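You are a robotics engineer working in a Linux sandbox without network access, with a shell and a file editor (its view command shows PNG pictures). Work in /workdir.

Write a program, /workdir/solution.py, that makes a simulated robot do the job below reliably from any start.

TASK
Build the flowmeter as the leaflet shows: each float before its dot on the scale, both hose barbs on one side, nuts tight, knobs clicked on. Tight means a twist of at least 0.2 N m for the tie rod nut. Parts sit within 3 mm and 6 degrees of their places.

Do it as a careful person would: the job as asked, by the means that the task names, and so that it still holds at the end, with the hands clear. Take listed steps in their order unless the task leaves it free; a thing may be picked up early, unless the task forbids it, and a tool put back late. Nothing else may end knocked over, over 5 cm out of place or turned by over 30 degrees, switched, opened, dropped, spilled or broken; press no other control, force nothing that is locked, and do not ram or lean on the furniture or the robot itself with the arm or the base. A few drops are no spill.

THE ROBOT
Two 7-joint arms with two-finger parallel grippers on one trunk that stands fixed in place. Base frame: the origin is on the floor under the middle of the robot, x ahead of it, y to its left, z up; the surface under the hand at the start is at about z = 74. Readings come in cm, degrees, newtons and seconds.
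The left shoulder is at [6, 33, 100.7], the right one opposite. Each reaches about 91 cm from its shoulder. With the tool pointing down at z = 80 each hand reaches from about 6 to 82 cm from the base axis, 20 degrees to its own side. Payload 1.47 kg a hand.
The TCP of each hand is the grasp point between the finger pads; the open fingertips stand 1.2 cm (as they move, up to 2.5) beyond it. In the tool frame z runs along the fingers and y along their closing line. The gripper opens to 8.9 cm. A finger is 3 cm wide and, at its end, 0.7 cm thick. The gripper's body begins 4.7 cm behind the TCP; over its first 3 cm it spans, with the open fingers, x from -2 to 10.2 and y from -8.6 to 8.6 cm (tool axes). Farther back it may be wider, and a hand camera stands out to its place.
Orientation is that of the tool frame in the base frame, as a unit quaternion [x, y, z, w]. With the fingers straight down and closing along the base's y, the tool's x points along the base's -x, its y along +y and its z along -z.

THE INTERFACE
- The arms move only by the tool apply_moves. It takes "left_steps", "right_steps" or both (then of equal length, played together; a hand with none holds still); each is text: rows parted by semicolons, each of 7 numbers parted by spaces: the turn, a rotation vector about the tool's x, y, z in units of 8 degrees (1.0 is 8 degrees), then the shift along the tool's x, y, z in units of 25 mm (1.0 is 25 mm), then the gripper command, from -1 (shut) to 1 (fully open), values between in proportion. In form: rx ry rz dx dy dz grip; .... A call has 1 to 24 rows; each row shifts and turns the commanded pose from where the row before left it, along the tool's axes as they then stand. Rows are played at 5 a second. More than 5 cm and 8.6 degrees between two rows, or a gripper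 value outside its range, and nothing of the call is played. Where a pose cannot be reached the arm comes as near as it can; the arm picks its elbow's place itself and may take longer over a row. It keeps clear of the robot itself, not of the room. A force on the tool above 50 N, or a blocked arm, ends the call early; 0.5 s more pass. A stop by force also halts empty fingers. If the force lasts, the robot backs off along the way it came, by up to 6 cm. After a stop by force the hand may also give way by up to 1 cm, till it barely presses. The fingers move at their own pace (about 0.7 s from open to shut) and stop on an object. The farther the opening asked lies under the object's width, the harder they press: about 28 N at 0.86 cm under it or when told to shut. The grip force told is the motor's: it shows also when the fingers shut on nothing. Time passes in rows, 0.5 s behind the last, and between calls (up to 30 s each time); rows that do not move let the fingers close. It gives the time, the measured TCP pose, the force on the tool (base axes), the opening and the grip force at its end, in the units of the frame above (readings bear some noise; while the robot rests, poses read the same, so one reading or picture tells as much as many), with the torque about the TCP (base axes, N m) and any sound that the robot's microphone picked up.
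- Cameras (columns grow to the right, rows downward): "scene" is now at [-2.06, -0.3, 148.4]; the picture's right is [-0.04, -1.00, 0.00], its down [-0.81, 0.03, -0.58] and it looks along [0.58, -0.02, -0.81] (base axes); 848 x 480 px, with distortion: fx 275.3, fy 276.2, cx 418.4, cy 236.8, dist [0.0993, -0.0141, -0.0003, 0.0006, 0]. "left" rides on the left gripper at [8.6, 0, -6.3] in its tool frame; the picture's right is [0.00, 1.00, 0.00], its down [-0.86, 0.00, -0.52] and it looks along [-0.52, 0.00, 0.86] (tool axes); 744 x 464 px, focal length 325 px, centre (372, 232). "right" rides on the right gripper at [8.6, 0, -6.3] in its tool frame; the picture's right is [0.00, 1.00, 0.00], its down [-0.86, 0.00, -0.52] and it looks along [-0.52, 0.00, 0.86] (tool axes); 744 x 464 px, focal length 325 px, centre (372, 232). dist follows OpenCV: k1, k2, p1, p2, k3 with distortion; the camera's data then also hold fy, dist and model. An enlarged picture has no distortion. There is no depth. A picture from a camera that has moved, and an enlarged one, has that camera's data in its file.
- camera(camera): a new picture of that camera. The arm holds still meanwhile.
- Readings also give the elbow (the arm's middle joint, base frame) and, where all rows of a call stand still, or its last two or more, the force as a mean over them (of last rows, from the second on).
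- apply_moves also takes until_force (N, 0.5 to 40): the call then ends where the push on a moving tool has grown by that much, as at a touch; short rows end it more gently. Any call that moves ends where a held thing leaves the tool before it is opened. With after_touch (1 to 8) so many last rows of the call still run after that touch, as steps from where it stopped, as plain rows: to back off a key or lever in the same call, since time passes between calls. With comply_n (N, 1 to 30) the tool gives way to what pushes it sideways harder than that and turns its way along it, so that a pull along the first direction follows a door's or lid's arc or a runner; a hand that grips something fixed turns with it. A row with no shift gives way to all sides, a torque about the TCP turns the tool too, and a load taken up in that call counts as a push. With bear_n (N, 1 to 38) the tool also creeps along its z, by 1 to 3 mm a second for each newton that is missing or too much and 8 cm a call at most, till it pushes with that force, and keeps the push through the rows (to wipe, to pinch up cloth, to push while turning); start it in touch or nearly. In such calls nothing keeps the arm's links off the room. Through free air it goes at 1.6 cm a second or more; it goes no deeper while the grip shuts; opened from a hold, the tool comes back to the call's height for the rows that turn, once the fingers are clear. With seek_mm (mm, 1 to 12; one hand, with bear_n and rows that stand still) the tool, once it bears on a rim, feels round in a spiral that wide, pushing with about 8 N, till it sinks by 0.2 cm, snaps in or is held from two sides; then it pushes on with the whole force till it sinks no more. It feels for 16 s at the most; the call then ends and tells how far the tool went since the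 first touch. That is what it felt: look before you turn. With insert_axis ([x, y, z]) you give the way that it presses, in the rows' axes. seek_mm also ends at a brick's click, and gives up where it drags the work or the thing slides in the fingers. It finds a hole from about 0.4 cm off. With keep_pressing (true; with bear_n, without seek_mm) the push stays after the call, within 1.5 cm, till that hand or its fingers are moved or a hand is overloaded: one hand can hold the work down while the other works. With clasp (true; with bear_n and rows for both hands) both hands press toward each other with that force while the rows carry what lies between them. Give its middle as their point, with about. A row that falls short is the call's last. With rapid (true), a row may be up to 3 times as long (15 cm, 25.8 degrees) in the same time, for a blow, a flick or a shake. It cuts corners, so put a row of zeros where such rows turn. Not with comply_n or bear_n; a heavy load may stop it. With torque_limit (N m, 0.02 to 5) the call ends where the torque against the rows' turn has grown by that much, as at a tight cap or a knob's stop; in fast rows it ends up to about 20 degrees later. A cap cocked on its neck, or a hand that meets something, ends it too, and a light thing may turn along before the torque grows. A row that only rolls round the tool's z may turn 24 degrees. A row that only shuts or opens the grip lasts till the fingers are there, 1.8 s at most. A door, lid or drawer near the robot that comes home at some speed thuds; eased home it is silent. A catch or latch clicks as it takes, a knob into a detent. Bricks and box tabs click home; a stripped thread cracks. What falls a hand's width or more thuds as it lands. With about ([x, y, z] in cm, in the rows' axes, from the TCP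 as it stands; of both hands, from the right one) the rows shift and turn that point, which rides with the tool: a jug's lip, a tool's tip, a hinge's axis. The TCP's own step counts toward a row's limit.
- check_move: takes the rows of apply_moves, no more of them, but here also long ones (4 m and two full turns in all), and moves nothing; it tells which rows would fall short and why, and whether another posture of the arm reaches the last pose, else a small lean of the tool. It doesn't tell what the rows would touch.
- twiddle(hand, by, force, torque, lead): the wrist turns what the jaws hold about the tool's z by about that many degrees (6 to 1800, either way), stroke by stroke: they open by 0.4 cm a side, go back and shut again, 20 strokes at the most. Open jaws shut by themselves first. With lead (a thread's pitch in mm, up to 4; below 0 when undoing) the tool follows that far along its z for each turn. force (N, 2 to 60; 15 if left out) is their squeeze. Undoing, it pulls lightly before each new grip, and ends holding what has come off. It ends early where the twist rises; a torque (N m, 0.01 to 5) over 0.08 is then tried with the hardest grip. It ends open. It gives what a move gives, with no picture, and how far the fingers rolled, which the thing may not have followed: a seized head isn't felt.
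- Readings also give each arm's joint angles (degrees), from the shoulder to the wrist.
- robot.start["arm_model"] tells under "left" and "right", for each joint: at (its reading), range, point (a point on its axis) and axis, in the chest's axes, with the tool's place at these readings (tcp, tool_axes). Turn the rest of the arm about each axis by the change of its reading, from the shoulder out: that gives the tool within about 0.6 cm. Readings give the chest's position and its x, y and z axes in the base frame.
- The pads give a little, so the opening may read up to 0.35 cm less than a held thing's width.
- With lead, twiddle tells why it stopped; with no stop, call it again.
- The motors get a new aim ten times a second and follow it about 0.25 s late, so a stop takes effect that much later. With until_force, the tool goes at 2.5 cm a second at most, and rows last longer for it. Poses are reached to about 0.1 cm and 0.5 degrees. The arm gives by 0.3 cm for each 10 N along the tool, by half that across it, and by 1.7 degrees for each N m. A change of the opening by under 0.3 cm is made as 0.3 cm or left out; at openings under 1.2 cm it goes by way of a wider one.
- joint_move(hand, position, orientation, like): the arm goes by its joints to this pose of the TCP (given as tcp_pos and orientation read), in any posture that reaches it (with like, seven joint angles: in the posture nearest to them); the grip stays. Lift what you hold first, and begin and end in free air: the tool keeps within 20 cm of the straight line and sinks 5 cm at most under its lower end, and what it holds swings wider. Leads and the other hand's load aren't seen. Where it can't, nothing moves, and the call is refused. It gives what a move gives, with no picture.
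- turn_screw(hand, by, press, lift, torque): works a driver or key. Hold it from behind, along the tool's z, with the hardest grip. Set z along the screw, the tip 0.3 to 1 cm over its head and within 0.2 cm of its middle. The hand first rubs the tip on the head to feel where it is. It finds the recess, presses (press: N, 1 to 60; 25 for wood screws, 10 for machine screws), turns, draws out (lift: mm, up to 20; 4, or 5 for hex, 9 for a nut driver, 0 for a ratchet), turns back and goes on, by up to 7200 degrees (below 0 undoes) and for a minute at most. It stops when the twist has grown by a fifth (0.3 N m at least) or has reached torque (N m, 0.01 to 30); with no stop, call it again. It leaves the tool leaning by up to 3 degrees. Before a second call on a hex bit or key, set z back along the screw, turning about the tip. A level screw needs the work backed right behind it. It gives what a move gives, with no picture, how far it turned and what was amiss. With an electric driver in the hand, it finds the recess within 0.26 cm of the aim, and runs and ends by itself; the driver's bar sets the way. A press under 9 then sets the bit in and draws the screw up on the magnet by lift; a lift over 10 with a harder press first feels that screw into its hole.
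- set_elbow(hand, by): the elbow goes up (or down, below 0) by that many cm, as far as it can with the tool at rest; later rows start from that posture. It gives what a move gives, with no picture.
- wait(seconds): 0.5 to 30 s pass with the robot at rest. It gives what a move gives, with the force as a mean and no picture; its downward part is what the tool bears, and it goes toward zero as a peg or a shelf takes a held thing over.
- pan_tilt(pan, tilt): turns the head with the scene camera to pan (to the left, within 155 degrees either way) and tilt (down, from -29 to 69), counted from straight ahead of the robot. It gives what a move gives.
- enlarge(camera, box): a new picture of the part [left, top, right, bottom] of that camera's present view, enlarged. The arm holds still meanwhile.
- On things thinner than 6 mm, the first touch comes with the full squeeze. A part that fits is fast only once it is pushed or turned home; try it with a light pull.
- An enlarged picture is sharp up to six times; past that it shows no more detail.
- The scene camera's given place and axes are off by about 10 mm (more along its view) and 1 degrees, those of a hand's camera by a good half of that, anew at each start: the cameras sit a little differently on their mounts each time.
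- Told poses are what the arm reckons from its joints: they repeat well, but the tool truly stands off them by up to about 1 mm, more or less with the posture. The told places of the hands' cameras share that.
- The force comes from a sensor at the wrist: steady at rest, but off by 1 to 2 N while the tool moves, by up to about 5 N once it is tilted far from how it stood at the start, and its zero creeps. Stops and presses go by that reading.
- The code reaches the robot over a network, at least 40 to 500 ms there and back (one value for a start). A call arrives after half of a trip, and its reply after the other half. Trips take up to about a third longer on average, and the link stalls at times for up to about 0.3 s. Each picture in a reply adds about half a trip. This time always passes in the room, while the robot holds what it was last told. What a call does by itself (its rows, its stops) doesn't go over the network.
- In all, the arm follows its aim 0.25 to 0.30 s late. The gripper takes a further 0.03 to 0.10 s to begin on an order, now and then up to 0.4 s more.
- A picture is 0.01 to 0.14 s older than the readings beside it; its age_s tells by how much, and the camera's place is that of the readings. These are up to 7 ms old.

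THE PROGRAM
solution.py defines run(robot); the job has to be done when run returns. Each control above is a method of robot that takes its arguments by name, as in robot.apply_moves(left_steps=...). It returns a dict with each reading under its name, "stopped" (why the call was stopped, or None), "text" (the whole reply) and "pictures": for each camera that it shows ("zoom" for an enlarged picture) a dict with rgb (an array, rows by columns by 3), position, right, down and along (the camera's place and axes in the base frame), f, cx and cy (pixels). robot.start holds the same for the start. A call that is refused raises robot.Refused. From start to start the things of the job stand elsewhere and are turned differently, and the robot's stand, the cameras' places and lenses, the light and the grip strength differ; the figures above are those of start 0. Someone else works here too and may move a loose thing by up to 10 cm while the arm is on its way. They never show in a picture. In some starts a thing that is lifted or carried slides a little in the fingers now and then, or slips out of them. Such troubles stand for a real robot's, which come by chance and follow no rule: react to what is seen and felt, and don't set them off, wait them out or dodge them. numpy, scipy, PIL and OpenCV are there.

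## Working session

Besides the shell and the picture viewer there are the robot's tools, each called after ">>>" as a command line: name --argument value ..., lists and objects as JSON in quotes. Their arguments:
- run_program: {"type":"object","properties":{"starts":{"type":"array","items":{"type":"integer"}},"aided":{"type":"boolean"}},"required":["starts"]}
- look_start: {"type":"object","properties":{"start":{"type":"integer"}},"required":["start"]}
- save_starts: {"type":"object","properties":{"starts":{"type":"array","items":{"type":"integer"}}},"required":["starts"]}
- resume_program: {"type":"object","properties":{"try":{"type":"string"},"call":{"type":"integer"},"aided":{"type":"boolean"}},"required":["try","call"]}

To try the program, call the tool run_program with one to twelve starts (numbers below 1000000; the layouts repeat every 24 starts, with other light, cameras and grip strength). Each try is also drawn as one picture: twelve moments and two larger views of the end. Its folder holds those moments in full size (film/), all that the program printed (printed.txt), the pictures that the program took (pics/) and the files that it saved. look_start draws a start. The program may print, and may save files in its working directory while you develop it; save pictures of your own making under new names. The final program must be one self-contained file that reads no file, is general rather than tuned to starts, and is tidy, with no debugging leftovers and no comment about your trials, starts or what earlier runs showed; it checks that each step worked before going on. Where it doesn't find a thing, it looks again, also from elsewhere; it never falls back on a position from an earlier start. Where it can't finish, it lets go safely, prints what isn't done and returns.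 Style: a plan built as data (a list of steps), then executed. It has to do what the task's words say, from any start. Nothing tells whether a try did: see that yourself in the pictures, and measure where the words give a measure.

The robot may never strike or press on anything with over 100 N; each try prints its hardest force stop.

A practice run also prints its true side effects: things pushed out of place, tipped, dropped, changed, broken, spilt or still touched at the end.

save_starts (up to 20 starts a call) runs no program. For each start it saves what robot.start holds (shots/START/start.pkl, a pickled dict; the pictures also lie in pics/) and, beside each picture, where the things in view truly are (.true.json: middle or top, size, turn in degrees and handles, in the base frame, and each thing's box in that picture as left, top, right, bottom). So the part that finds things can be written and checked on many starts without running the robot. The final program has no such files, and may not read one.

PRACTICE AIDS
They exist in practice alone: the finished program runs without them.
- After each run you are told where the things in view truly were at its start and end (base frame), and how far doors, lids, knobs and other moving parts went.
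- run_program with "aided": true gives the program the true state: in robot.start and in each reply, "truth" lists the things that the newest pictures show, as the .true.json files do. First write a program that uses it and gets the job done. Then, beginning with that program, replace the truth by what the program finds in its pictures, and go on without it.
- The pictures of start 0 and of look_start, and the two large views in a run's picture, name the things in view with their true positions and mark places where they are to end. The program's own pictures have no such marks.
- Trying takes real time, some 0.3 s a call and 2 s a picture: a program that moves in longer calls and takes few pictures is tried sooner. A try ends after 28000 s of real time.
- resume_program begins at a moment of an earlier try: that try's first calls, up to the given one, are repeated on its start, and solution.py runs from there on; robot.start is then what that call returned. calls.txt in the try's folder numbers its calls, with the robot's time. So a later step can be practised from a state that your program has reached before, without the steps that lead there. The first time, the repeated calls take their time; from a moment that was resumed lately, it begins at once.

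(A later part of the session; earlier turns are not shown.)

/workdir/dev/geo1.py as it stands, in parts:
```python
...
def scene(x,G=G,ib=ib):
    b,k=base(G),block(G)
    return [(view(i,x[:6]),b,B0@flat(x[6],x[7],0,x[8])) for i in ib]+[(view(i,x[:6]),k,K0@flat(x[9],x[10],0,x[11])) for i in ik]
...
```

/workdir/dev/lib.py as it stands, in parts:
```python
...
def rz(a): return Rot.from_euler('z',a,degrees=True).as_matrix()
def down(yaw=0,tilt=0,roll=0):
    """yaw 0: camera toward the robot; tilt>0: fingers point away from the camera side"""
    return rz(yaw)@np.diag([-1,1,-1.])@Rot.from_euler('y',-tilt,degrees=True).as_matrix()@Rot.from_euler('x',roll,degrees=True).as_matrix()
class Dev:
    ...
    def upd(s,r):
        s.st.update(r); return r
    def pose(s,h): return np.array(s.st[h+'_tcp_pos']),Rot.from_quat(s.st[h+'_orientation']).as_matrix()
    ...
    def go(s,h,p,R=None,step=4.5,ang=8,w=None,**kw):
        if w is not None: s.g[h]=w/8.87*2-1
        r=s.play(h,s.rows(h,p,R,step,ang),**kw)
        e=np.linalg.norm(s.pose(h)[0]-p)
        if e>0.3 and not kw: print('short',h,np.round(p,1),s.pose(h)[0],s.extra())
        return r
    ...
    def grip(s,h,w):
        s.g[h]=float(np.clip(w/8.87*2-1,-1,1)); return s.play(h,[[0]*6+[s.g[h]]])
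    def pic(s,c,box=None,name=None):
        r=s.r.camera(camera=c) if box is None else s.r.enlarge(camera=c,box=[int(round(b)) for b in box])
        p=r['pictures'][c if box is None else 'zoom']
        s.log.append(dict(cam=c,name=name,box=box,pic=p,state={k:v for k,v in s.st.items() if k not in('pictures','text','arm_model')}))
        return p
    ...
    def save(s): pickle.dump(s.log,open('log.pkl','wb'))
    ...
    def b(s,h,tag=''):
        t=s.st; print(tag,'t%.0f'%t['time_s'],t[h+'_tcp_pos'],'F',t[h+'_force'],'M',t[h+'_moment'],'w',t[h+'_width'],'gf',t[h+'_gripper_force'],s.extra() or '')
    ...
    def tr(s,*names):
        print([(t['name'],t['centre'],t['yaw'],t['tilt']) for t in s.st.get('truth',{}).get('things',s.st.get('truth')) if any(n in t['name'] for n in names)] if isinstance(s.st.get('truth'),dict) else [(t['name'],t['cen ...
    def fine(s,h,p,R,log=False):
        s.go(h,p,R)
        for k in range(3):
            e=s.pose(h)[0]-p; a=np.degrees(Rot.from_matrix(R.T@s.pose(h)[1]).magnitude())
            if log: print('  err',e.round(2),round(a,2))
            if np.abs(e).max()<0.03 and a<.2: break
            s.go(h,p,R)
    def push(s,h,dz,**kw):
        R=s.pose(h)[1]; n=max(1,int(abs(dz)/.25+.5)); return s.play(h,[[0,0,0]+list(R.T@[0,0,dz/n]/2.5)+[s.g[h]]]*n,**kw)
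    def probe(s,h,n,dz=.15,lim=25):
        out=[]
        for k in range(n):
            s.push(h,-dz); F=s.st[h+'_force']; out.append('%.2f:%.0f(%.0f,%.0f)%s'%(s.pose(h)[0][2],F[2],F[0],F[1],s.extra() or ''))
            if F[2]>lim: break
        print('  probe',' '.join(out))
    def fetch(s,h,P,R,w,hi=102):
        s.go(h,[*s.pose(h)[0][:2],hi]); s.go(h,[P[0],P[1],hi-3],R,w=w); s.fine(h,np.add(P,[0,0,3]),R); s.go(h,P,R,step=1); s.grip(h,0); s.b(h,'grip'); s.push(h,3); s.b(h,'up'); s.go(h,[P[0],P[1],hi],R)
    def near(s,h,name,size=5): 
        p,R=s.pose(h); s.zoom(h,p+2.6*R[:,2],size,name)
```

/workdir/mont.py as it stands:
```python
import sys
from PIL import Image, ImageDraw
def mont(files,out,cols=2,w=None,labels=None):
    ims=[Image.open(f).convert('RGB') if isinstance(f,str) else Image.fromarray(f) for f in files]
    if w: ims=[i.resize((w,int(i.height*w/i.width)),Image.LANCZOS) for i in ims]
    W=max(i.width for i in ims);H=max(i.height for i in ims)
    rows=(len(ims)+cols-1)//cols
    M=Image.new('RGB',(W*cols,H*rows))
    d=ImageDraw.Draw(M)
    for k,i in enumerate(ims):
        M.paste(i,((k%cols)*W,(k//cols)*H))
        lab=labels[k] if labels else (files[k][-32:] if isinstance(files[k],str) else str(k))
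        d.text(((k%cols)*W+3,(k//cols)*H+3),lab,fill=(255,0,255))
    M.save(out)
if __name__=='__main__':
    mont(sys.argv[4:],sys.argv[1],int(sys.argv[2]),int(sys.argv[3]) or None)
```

View /workdir/tmp/m1.png

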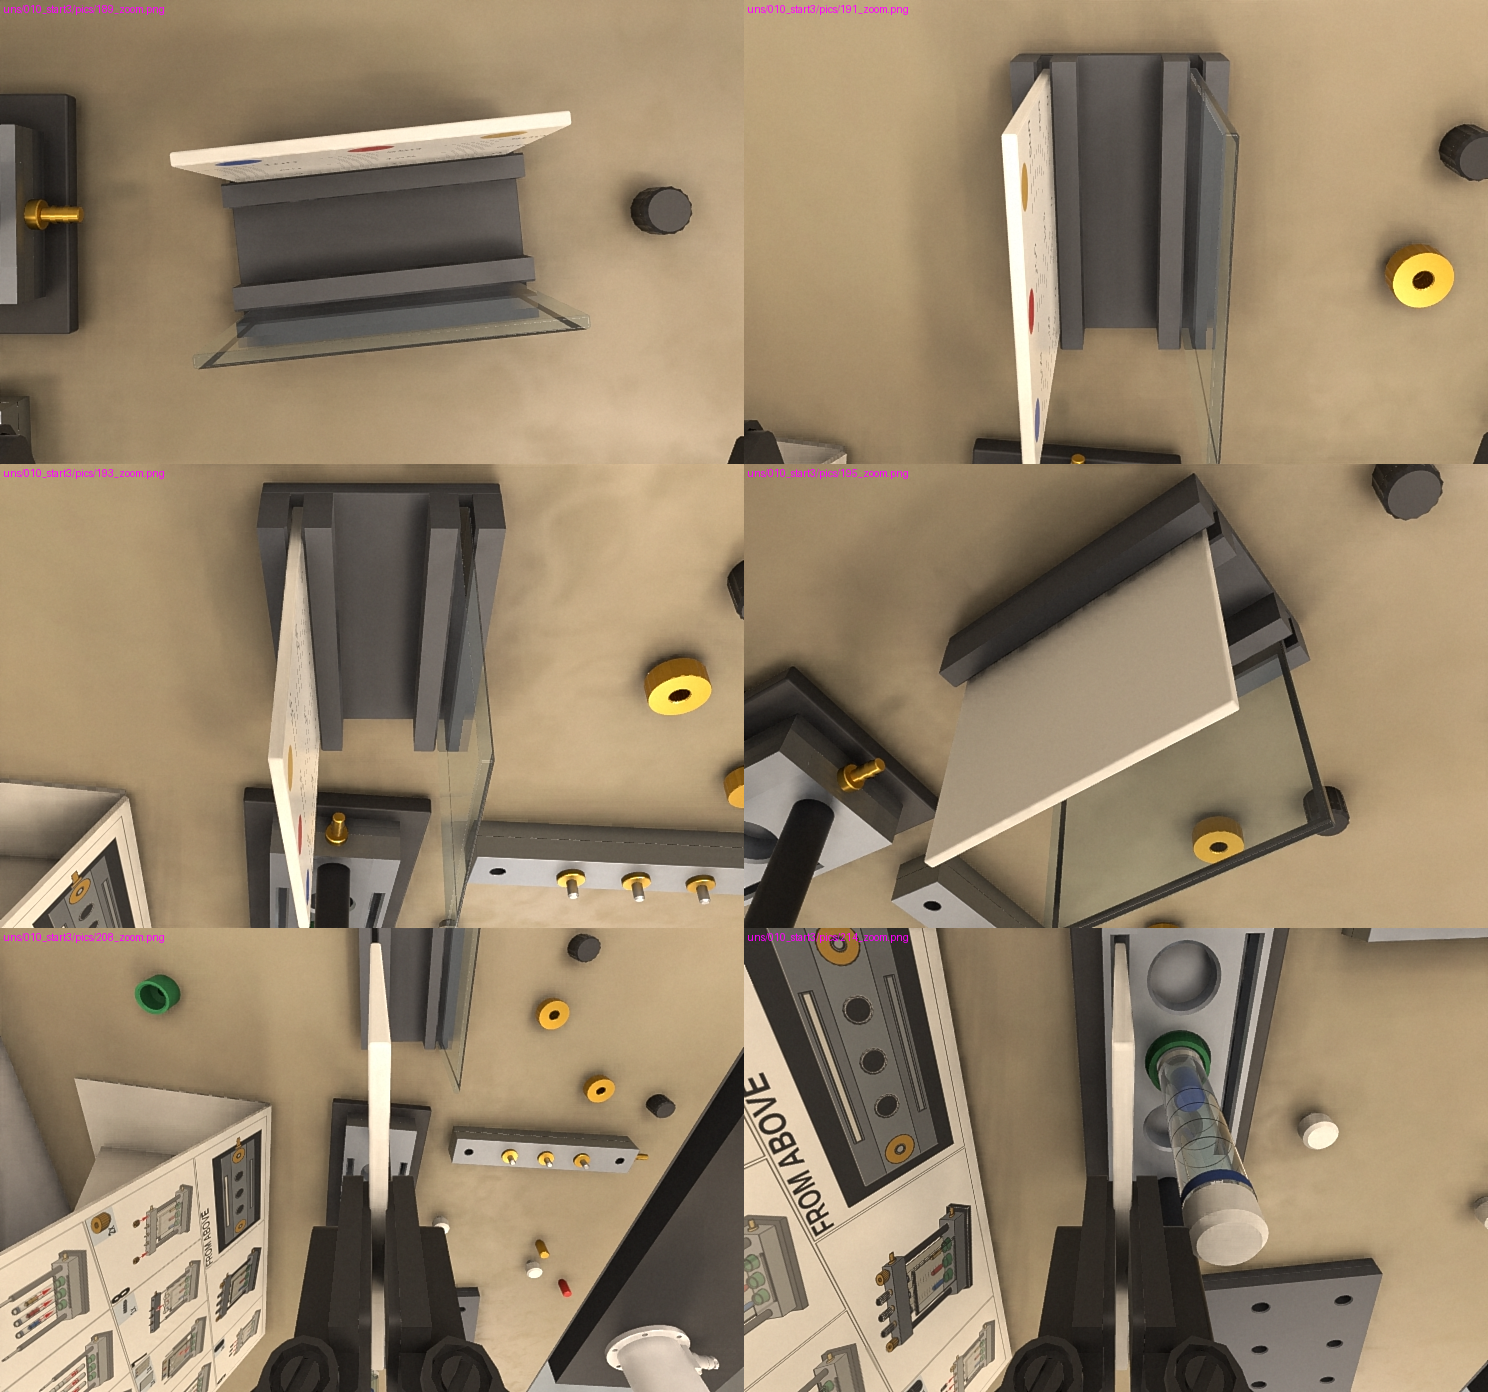

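View /workdir/tmp/m2.png

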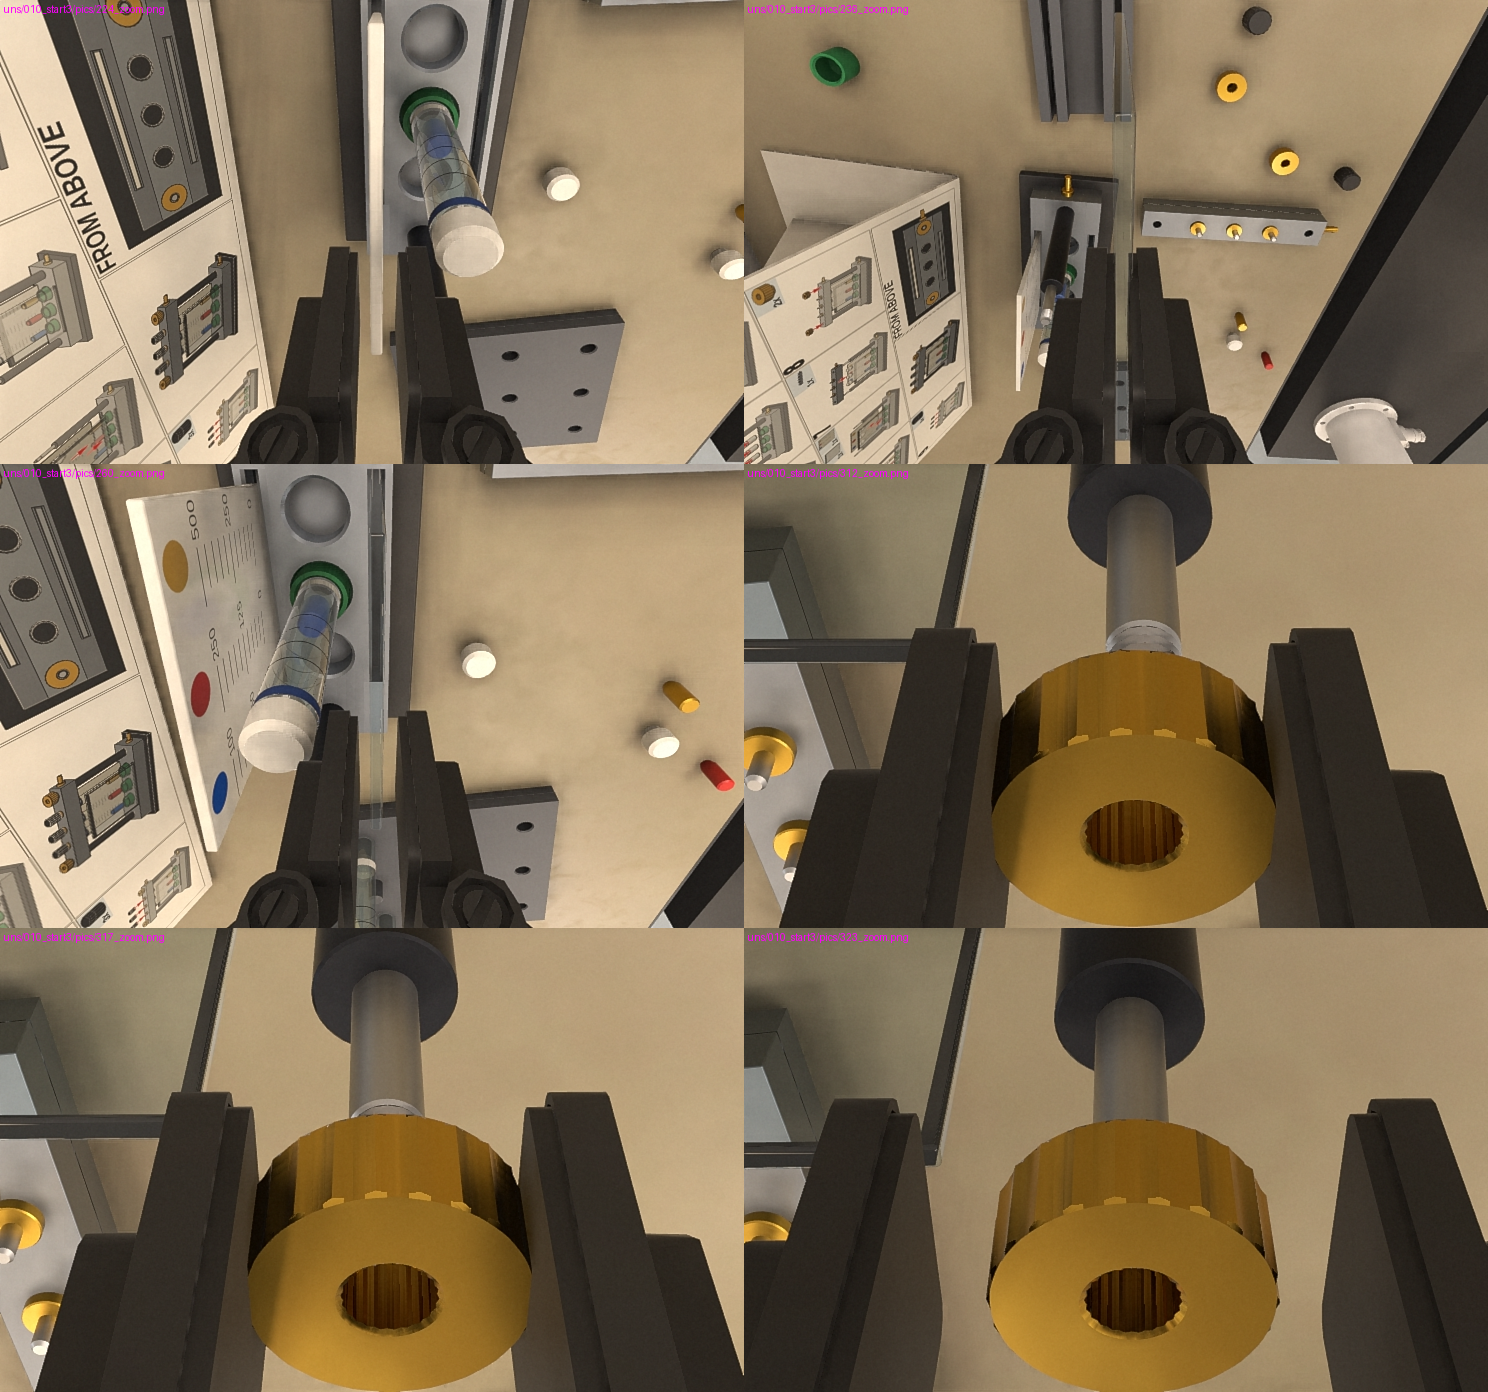

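View /workdir/tmp/m3.png

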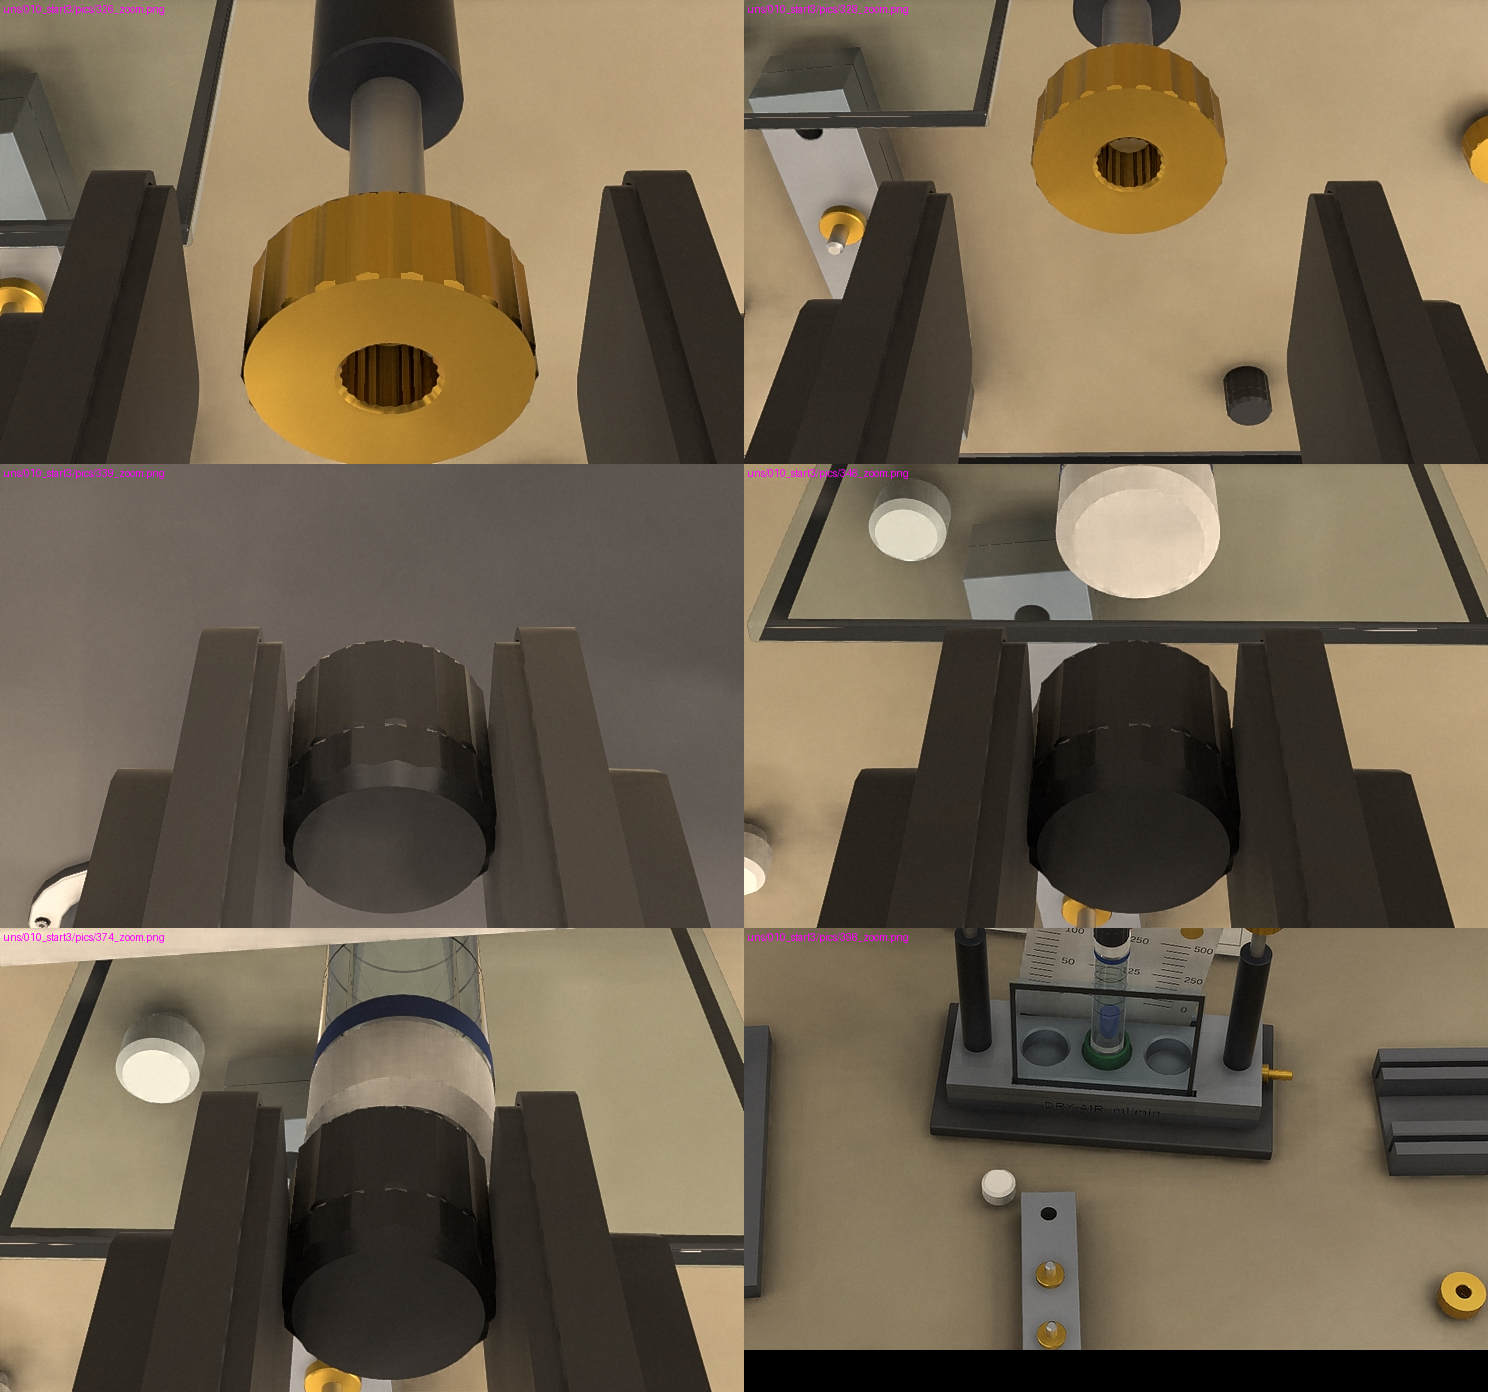

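```bash
cd /workdir
cat > dev/e7.py <<'E'
def run(robot):
    d=Dev(robot); L='left'; H='right'; B=np.array([53.68,1.82,74]); d.g[H]=-1
    R=down(90)
    for dy in (0.15,-0.15,.3,-.3):
        d.go(H,B+[2.7,dy,3.35+.4+9.4+2.48],R); d.push(H,-2,until_force=2); d.b(H,'plate %.2f'%dy)
        if d.pose(H)[0][2]<88.5: break
    d.grip(H,1.0); d.push(H,3); d.near(H,'plate',14); d.tr('plate')
    d.fetch(H,[50.2,-21.8,85.2-1.2+2.48],down(96),2,104); d.near(H,'guard',14)
    d.go(H,B+[-2.7,0,30],R); d.fine(H,B+[-2.7,0,3.35+.4+9.4+2.48],R); d.near(H,'guard',14)
    d.push(H,-2,until_force=2); d.b(H); d.grip(H,1.0); d.push(H,3); d.near(H,'guard',14); d.tr('guard')
    d.go(H,[*d.pose(H)[0][:2],102]); d.go(H,[36,-3,99],down(181.7),w=5); d.go(H,[36,-3,84]); d.pic(H)
    for k in range(2):
        t=[t for t in d.st['truth'] if 'block' in t['name']][0]; print(t['centre'],t['yaw'])
        c=np.array(t['centre'])-rz(t['yaw'])@[1,0,0]; R=down(t['yaw'])
        d.go(H,[c[0],c[1],82],R); d.near(H,'block0',14)
    d.go(H,[c[0],c[1],77.07],R,step=1); d.grip(H,0); d.b(H); d.push(H,3); d.b(H); d.go(H,[c[0],c[1],102],R); d.near(H,'block',14)
    R=down(270.1); d.go(H,B+[0,0,28],R); d.fine(H,B+[0,0,16.2+.4+3.07],R); d.near(H,'block',14)
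    for dx,dy in ((0,0),(0,.12),(0,-.12),(.12,0),(-.12,0),(0,.24),(0,-.24)):
        d.go(H,B+[dx,dy,16.2+.3+3.07],R); d.push(H,-3.6,until_force=4); d.b(H,'block %.2f %.2f'%(dx,dy))
        if d.pose(H)[0][2]<92.5: break
    d.probe(H,10,lim=14); d.grip(H,4); d.b(H); d.push(H,3);  d.near(H,'block',14); d.tr('block')
    R=down(180)
    d.fetch(H,[25.98,-11.05,74+.5+2.5],R,3.5,100); d.near(H,'knob',5)
    d.go(H,B+[0,0,26],R); d.fine(H,B+[0,0,16.5+.4+3],R); d.near(H,'knob',5)
    d.probe(H,36,lim=30); d.near(H,'knob',5)
    d.probe(H,24,dz=-.15,lim=100); d.near(H,'knob',5)
    d.push(H,-3,until_force=25); d.b(H); d.grip(H,3); d.push(H,3); d.near(H,'knob',6)
    d.fetch(H,[32.88,-12.69,74+.35+2.5],R,4,100); d.near(H,'nut',5)
    d.go(H,B+[0,-8,26],R); d.fine(H,B+[0,-8,16.2+.4+2.85],R); d.near(H,'nut',5)
    d.push(H,-1,until_force=4); d.b(H); d.near(H,'nut',5)
    for k in range(4):
        d.upd(robot.twiddle(hand=H,by=1440,force=20,torque=0.3,lead=1.25)); d.b(H,'tw'); print(d.st['right_joint angles'],d.st['right_orientation']); d.near(H,'nut',5)
        if d.st['stopped'] or 'rolled: 1440' not in d.st['text']: print(d.st['text']); break
    d.g[H]=d.st['right_width']/8.87*2-1
    d.push(H,3); d.near(H,'nut',6)
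    d.pic('scene',[380,190,480,270])
    d.save()
E
cat src/01*.py src/05*.py dev/arm.py dev/lib.py dev/e7.py > solution.py; sed -n 210,218p runs/010_start3/calls.txt | cut -c1-150
```

```text
210 327.6 s apply_moves
211 328.8 s apply_moves
212 330.0 s apply_moves
213 331.2 s apply_moves
214 332.5 s apply_moves
215 333.8 s apply_moves
216 334.9 s apply_moves
217 336.1 s apply_moves
218 337.3 s apply_moves
```

>>> resume_program --try "010_start3" --call 214 --aided true

```text
start 3: the program ran to its end; ended at 625 s after 155 calls; force stops 0; side effects: fm stop2 on the floor; picture: runs/011_start3/film.png
truly, at the start (base frame, cm): flowmeter base middle [53.6, 1.3, 82.2], turned -90.0 degrees; seal cup middle [25.0, 11.7, 75.1], turned -153.0 degrees; flow tube middle [49.9, 38.9, 80.7], turned -81.0 degrees; blue float middle [36.0, 12.1, 75.1], turned 35.0 degrees; float stop middle [40.8, 3.0, 74.9], turned 118.0 degrees; seal cup middle [73.9, -17.9, 75.1], turned -105.0 degrees; flow tube middle [50.9, 32.4, 80.7], turned -81.0 degrees; red float middle [25.3, 17.9, 75.1], turned -150.0 degrees; float stop middle [44.7, 7.6, 74.9], turned -24.0 degrees; seal cup middle [40.4, -36.7, 75.1], turned -82.0 degrees; flow tube middle [51.9, 26.0, 80.7], turned -81.0 degrees; gold float middle [31.0, 10.4, 75.1], turned -89.0 degrees; float stop middle [30.8, 14.5, 74.9], turned -33.0 degrees; scale plate middle [55.8, -21.2, 79.9], turned -84.0 degrees; tube guard middle [50.2, -21.8, 79.9], turned -84.0 degrees; valve block middle [35.3, -5.1, 75.9], turned -178.0 degrees
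truly, at the end (base frame, cm): flowmeter base middle [53.7, 1.3, 82.2], turned -90.0 degrees; seal cup middle [53.6, 1.8, 77.3], turned -154.0 degrees; flow tube middle [49.9, 38.9, 80.7], turned -81.0 degrees; blue float middle [53.7, 1.8, 80.3], turned 43.0 degrees; float stop middle [59.7, 8.2, 75.0], turned -88.0 degrees; seal cup middle [73.9, -17.9, 75.1], turned -105.0 degrees; flow tube middle [53.6, 1.8, 81.9], turned -168.0 degrees; red float middle [25.3, 17.9, 75.1], turned -150.0 degrees; float stop middle [49.8, 53.9, 1.0], turned -71.0 degrees; seal cup middle [40.4, -36.7, 75.1], turned -82.0 degrees; flow tube middle [51.9, 26.0, 80.7], turned -81.0 degrees; gold float middle [31.0, 10.4, 75.1], turned -89.0 degrees; float stop middle [30.8, 14.5, 74.9], turned -33.0 degrees; scale plate middle [56.4, 1.7, 82.2], turned -90.0 degrees; tube guard middle [39.4, 5.5, 74.2], turned -63.0 degrees; valve block middle [53.7, 0.8, 89.2], turned -90.0 degrees
 
[('valve block', [53.7, 0.9, 89.2], -90.0, 0)]
grip t444 [26.07, -11.04, 77.03] F [-0.1, 0.3, -0.2] M [-0.04, 0.0, 0.0] w 2.0 gf 27.9 
up t448 [26.02, -11.02, 80.02] F [-0.1, 0.4, -0.7] M [-0.06, 0.01, -0.01] w 2.0 gf 28.3 
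  probe 93.90:7(2,-1) 93.88:8(3,0) 93.87:11(2,-1) 93.87:12(1,-1) 93.27:6(3,-0) 93.26:8(3,-1) 93.25:10(2,-2) 93.23:12(2,-1) 93.18:12(2,-1) 93.16:15(1,-2) 93.14:18(-0,-3) 93.13:20(-1,-4) 93.01:19(-1,-4)['heard: snap'] 92.97:22(-1,-6) 92.89:22(-1,-6) 92.77:23(-2,-6) 92.54:22(-1,-6) 92.39:21(-1,-6) 92.37:24(-2,-7) 92.36:26(-3,-7) 92.34:28(-3,-8) 92.25:29(-4,-8) 92.25:30(-4,-9)
  probe 92.25:29(-3,-8) 92.25:27(-3,-8) 92.25:24(-2,-6) 92.25:23(-1,-6) 92.25:19(0,-5) 92.25:18(1,-4) 92.25:14(2,-3) 92.25:13(3,-3) 92.25:10(4,-2) 92.25:9(4,-1) 92.25:6(5,-0) 92.25:4(7,2) 92.25:1(7,2) 92.25:-0(8,2) 92.26:-3(8,2) 92.26:-4(7,2) 92.31:-6(7,3) 92.48:-6(7,2) 92.57:-6(6,2) 92.73:-6(6,2) 92.87:-6(6,2) 92.99:-6(6,2) 93.12:-6(6,3) 93.26:-6(6,3)
 t521 [53.83, 1.81, 92.25] F [-1.3, -6.0, 22.7] M [-0.28, 0.21, 0.01] w 1.96 gf 27.5 
grip t540 [32.88, -12.76, 76.81] F [0.1, 0.0, 0.0] M [-0.03, 0.03, 0.0] w 2.53 gf 28.5 
up t544 [32.91, -12.79, 79.79] F [0.0, 0.5, -0.6] M [-0.07, 0.01, -0.01] w 2.53 gf 27.4 
 t557 [53.68, -6.18, 93.3] F [0.2, 0.2, -0.1] M [-0.07, -0.01, 0.0] w 2.53 gf 27.7 ["stopped in row 3 (right hand): the force on the tool changed by as much as was asked; the commanded pose now lies on the row's line, as far along as the tool got"]
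tw t620 [53.68, -6.22, 92.9] F [0.0, 0.6, -0.3] M [-0.1, 0.02, 0.01] w 3.84 gf 0.0 ['fingers rolled: 1020.0', 'strokes: 7']
[29.5, 17.2, -0.1, 101.0, -0.3, 62.7, 150.1] [-0.496, 0.868, -0.002, -0.009]
time_s: 619.5
left_tcp_pos: [40.02, 34.93, 104.15]
left_orientation: [1.0, -0.001, -0.002, -0.001]
left_force: [0.3, 0.3, -0.2]
left_mean force: [0.17, 0.47, -0.2]
left_moment: [-0.03, 0.04, 0.01]
left_width: 2.97
left_gripper_force: 0.0
left_joint angles: [10.7, -27.5, -11.1, 130.1, -5.3, 77.2, 2.0]
left_elbow: [-2.61, 35.7, 129.1]
right_tcp_pos: [53.68, -6.22, 92.9]
right_orientation: [-0.496, 0.868, -0.002, -0.009]
right_force: [0.0, 0.6, -0.3]
right_mean force: [0.02, 0.53, -0.43]
right_moment: [-0.1, 0.02, 0.01]
right_width: 3.84
right_gripper_force: 0.0
right_joint angles: [29.5, 17.2, -0.1, 101.0, -0.3, 62.7, 150.1]
right_elbow: [17.92, -26.3, 127.12]
chest position: [-0.02, 0.0, 100.69]
chest axes: [[1.0, 0.0, 0.0], [0.0, 1.0, 0.0], [0.0, 0.0, 1.0]]
head pan, tilt: [4.9, 56.8]
fingers rolled: 1020.0
strokes: 7
```

```bash
cd /workdir; head -22 runs/011_start3/printed.txt | cut -c1-330; ls runs/011_start3/pics/*.png | tr '\n' ' '; P=runs/011_start3/pics; python mont.py tmp/m1.png 3 500 $(ls $P/*.png | tail -12)
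```

```text
short right [56.4  2.  89.6] [55.72  2.01 89.35] []
plate 0.15 t335 [55.3, 2.04, 89.31] F [-8.6, -2.3, 1.5] M [-0.17, 0.4, -0.04] w 0.71 gf 28.0 ["stopped in row 2 (right hand): the force on the tool changed by as much as was asked; the commanded pose now lies on the row's line, as far along as the tool got"]
short right [56.4  1.7 89.6] [56.14  1.94 89.48] []
plate -0.15 t338 [55.92, 1.95, 89.51] F [-8.1, -1.3, 1.0] M [-0.18, 0.28, -0.06] w 0.76 gf 27.8 ["stopped in row 2 (right hand): the force on the tool changed by as much as was asked; the commanded pose now lies on the row's line, as far along as the tool got"]
plate 0.30 t340 [55.89, 2.11, 89.59] F [-7.8, -1.2, 1.3] M [-0.35, 0.31, -0.05] w 0.71 gf 27.5 ["stopped in row 2 (right hand): the force on the tool changed by as much as was asked; the commanded pose now lies on the row's line, as far along as the tool got"]
short right [56.4  1.5 89.6] [56.15  1.86 89.62] []
plate -0.30 t343 [55.74, 1.92, 89.61] F [-8.5, -1.5, 1.6] M [-0.18, 0.34, -0.08] w 0.71 gf 28.3 ["stopped in row 2 (right hand): the force on the tool changed by as much as was asked; the commanded pose now lies on the row's line, as far along as the tool got"]
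[('scale plate', [56.4, 1.7, 82.2], -90.0, 8)]
grip t360 [50.16, -21.86, 86.5] F [-0.1, 0.6, -0.5] M [-0.08, 0.0, -0.01] w 0.0 gf 22.3 
up t364 [50.21, -21.85, 89.53] F [0.2, 0.3, -0.5] M [-0.04, 0.05, 0.0] w 0.0 gf 22.0 
 t377 [51.0, 1.77, 87.61] F [0.3, 0.4, -0.6] M [-0.05, 0.05, -0.01] w 0.0 gf 21.4 
[('tube guard', [39.4, 5.5, 74.2], -63.0, 90)]
[35.3, -5.1, 75.9] -178.0
[35.3, -5.1, 75.9] -178.0
 t398 [36.28, -5.03, 77.0] F [-0.6, 0.2, 0.3] M [-0.11, 0.15, 0.03] w 3.2 gf 28.4 
 t402 [36.27, -5.04, 80.03] F [0.1, 0.7, -4.1] M [-0.1, 0.03, 0.0] w 3.2 gf 28.2 
block 0.00 0.00 t415 [53.7, 1.79, 90.31] F [0.4, 0.3, -3.0] M [-0.12, -0.12, -0.13] w 3.2 gf 28.1 ["stopped in row 14 (right hand): the force on the tool changed by as much as was asked; the commanded pose now lies on the row's line, as far along as the tool got"]
  probe 90.31:-1(-0,1) 90.30:3(-2,-1) 90.30:4(-3,-1) 90.30:8(-4,-2) 90.30:9(-5,-3) 90.30:12(-6,-4) 90.30:13(-5,-4) 90.30:16(-6,-5)
 t426 [53.78, 1.86, 90.23] F [0.1, 0.1, -0.5] M [-0.02, 0.02, 0.0] w 3.96 gf 0.0 
[('valve block', [53.7, 0.9, 89.2], -90.0, 0)]
grip t444 [26.07, -11.04, 77.03] F [-0.1, 0.3, -0.2] M [-0.04, 0.0, 0.0] w 2.0 gf 27.9 
up t448 [26.02, -11.02, 80.02] F [-0.1, 0.4, -0.7] M [-0.06, 0.01, -0.01] w 2.0 gf 28.3 
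runs/011_start3/pics/266_zoom.png runs/011_start3/pics/278_zoom.png runs/011_start3/pics/284_zoom.png runs/011_start3/pics/289_zoom.png runs/011_start3/pics/293_right.png runs/011_start3/pics/295_zoom.png runs/011_start3/pics/297_zoom.png runs/011_start3/pics/303_zoom.png runs/011_start3/pics/306_zoom.png runs/011_start3/pics/320_zoom.png runs/011_start3/pics/332_zoom.png runs/011_start3/pics/338_zoom.png runs/011_start3/pics/363_zoom.png runs/011_start3/pics/389_zoom.png runs/011_start3/pics/394_zoom.png runs/011_start3/pics/405_zoom.png runs/011_start3/pics/412_zoom.png runs/011_start3/pics/414_zoom.png runs/011_start3/pics/417_zoom.png runs/011_start3/pics/419_zoom.png runs/011_start3/pics/420_zoom.png 
```

View /workdir/tmp/m1.png

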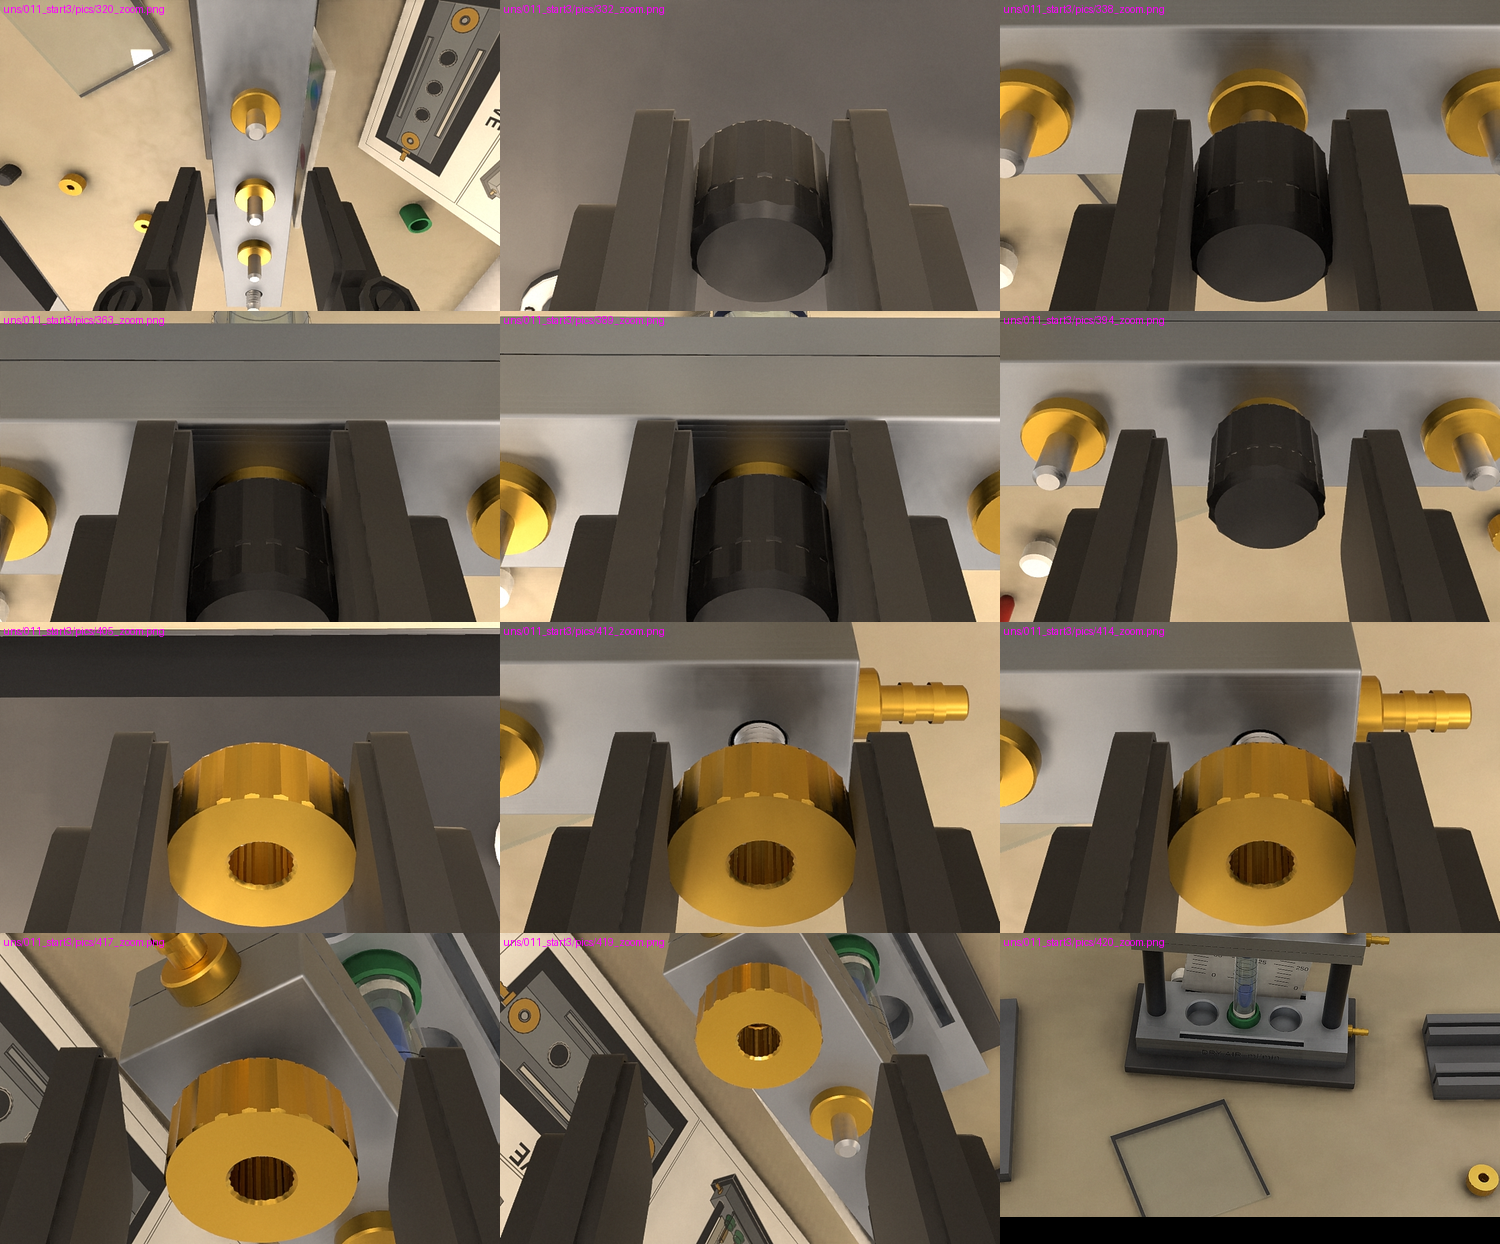

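```bash
cd /workdir
python mont.py tmp/m1.png 2 800 runs/004_start{1,4,7,16,21,23}/pics/003_zoom.png; cat dev/e2.py | head -30
```

```text
def run(robot):
    d=Dev(robot)
    d.go('right',[35,-45,105],down())
    L='left'
    c=robot.start['pictures']['scene']
    def shot(name,size=24,back=7):
        p,R=d.pose(L); P=p-R[:,2]*back-c['position']
        x,y=P@c['right']/(P@c['along']),P@c['down']/(P@c['along'])
        u,v=c['cx']+c['f']*x,c['cy']+c['f']*y; hh=max(40,size/2*c['f']/(P@c['along']))
        d.pic('scene',[u-hh*848/480,v-hh,u+hh*848/480,v+hh],name)
    P=np.array([42,0,100.])
    v=P+[4,0,5]-c['position']; v/=np.linalg.norm(v)
    z=np.cross([0,1,0],v); z/=np.linalg.norm(z)
    if z[2]>0: z=-z
    x=-v; R=np.column_stack([x,np.cross(z,x),z])
    print(R)
    d.go(L,P,R)
    for w in (8.87,4,2,0):
        d.grip(L,w); d.brief(L); shot('front%g'%w); d.pic(L,name='own%g'%w)
    d.go(L,P,R@rz(-90)); d.brief(L)
    shot('side0'); d.grip(L,3); shot('side3')
    d.go(L,P,R@rz(-180)); d.brief(L); shot('back3')
    d.go(L,P,R@rz(-90))
    d.go(L,[40,0,100],down())
    d.go(L,[31,5,100],down())
    for w in (8.87,6,4,3,2,1.2,0):
        d.go(L,[31,5,78],down(),w=w); d.grip(L,w)
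        d.go(L,[31,5,74.5],None,step=0.2,until_force=4); d.brief(L,'touch')
        d.upd(robot.wait(seconds=0.5)); d.brief(L,'   ')
    d.by(L,[0,0,5])
```

View /workdir/tmp/m1.png

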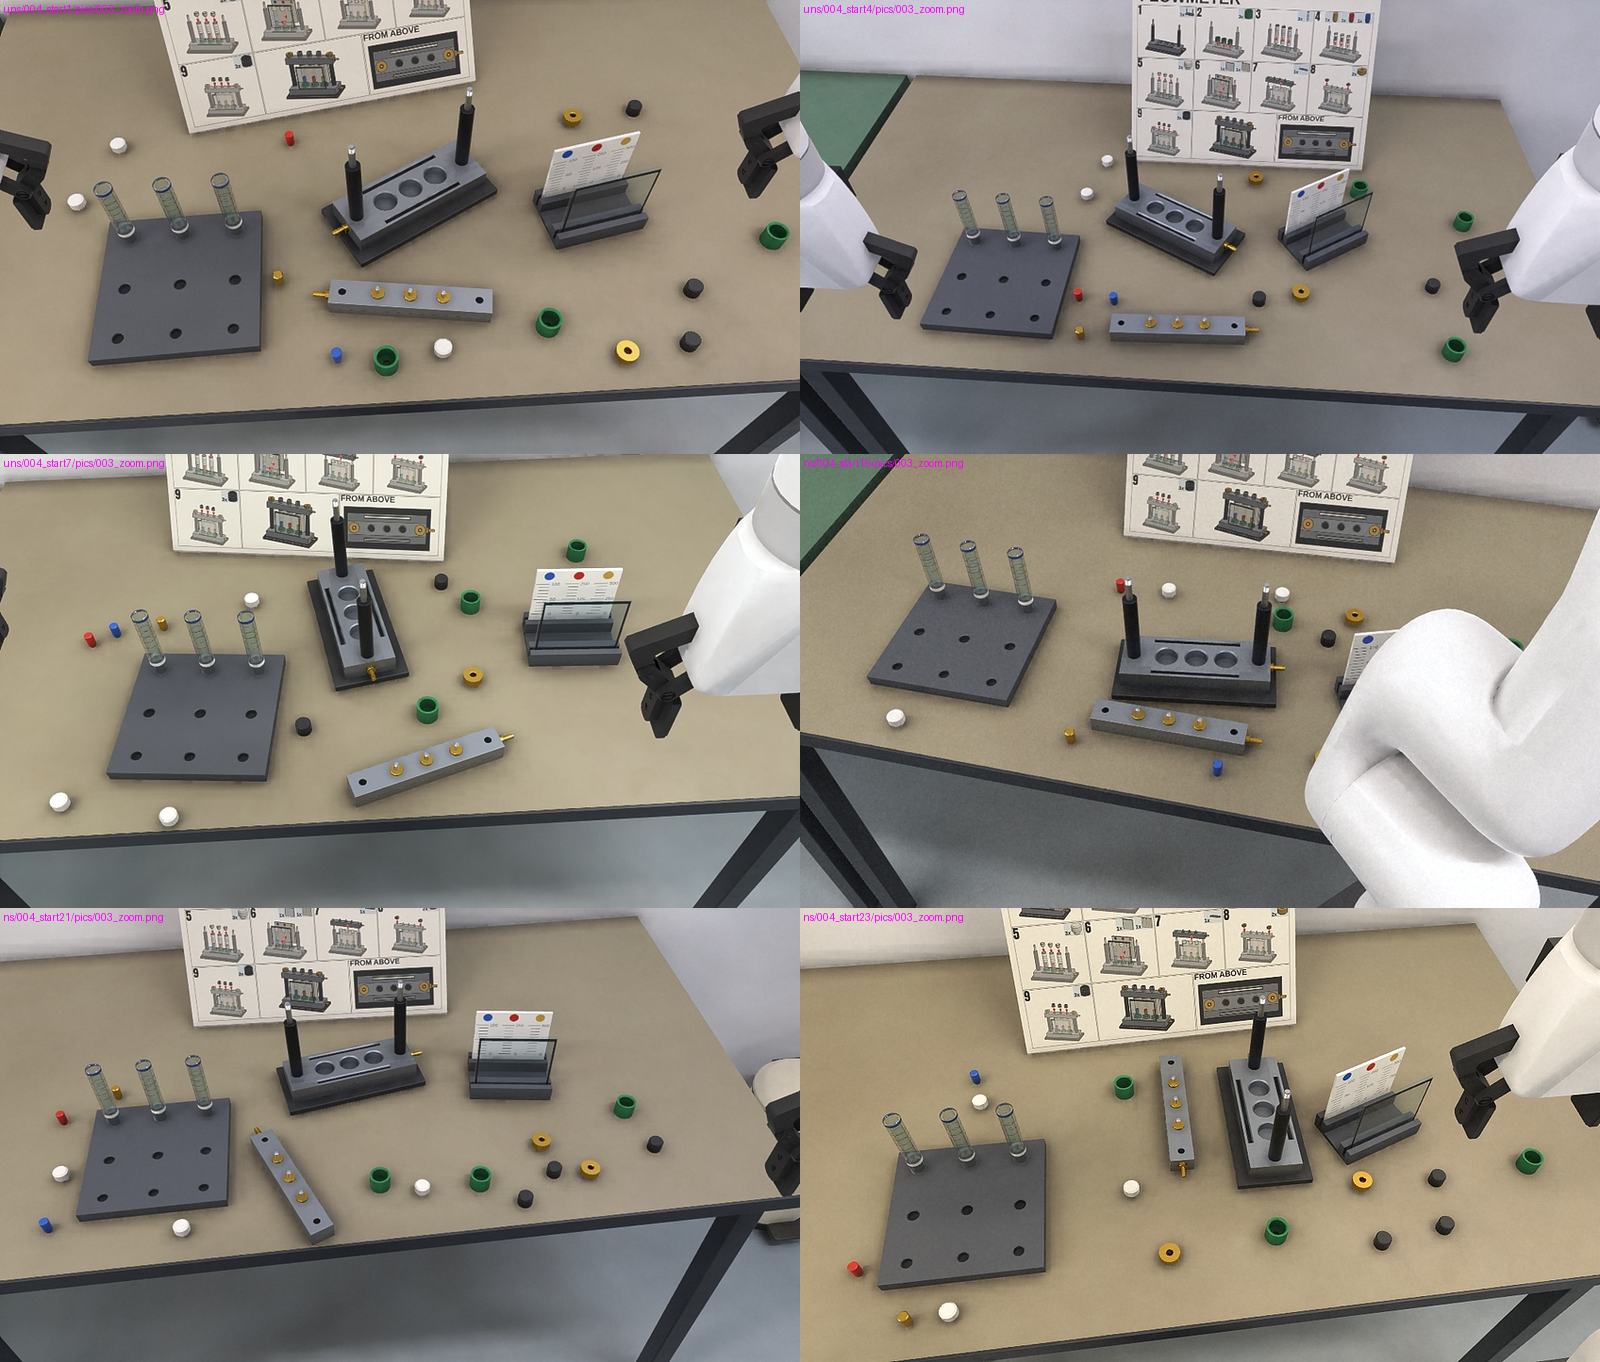

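```bash
cd /workdir && ls shots/0/pics; python - <<'E'
from mont import mont
import glob
f=[sorted(glob.glob(f'shots/{i}/pics/*scene.png'))[0] for i in range(24)]
mont(f,'tmp/m1.png',4,450,[str(i) for i in range(24)])
E
```

```text
000_left.json
000_left.png
000_left.true.json
000_right.json
000_right.png
000_right.true.json
000_scene.json
000_scene.png
000_scene.true.json
```

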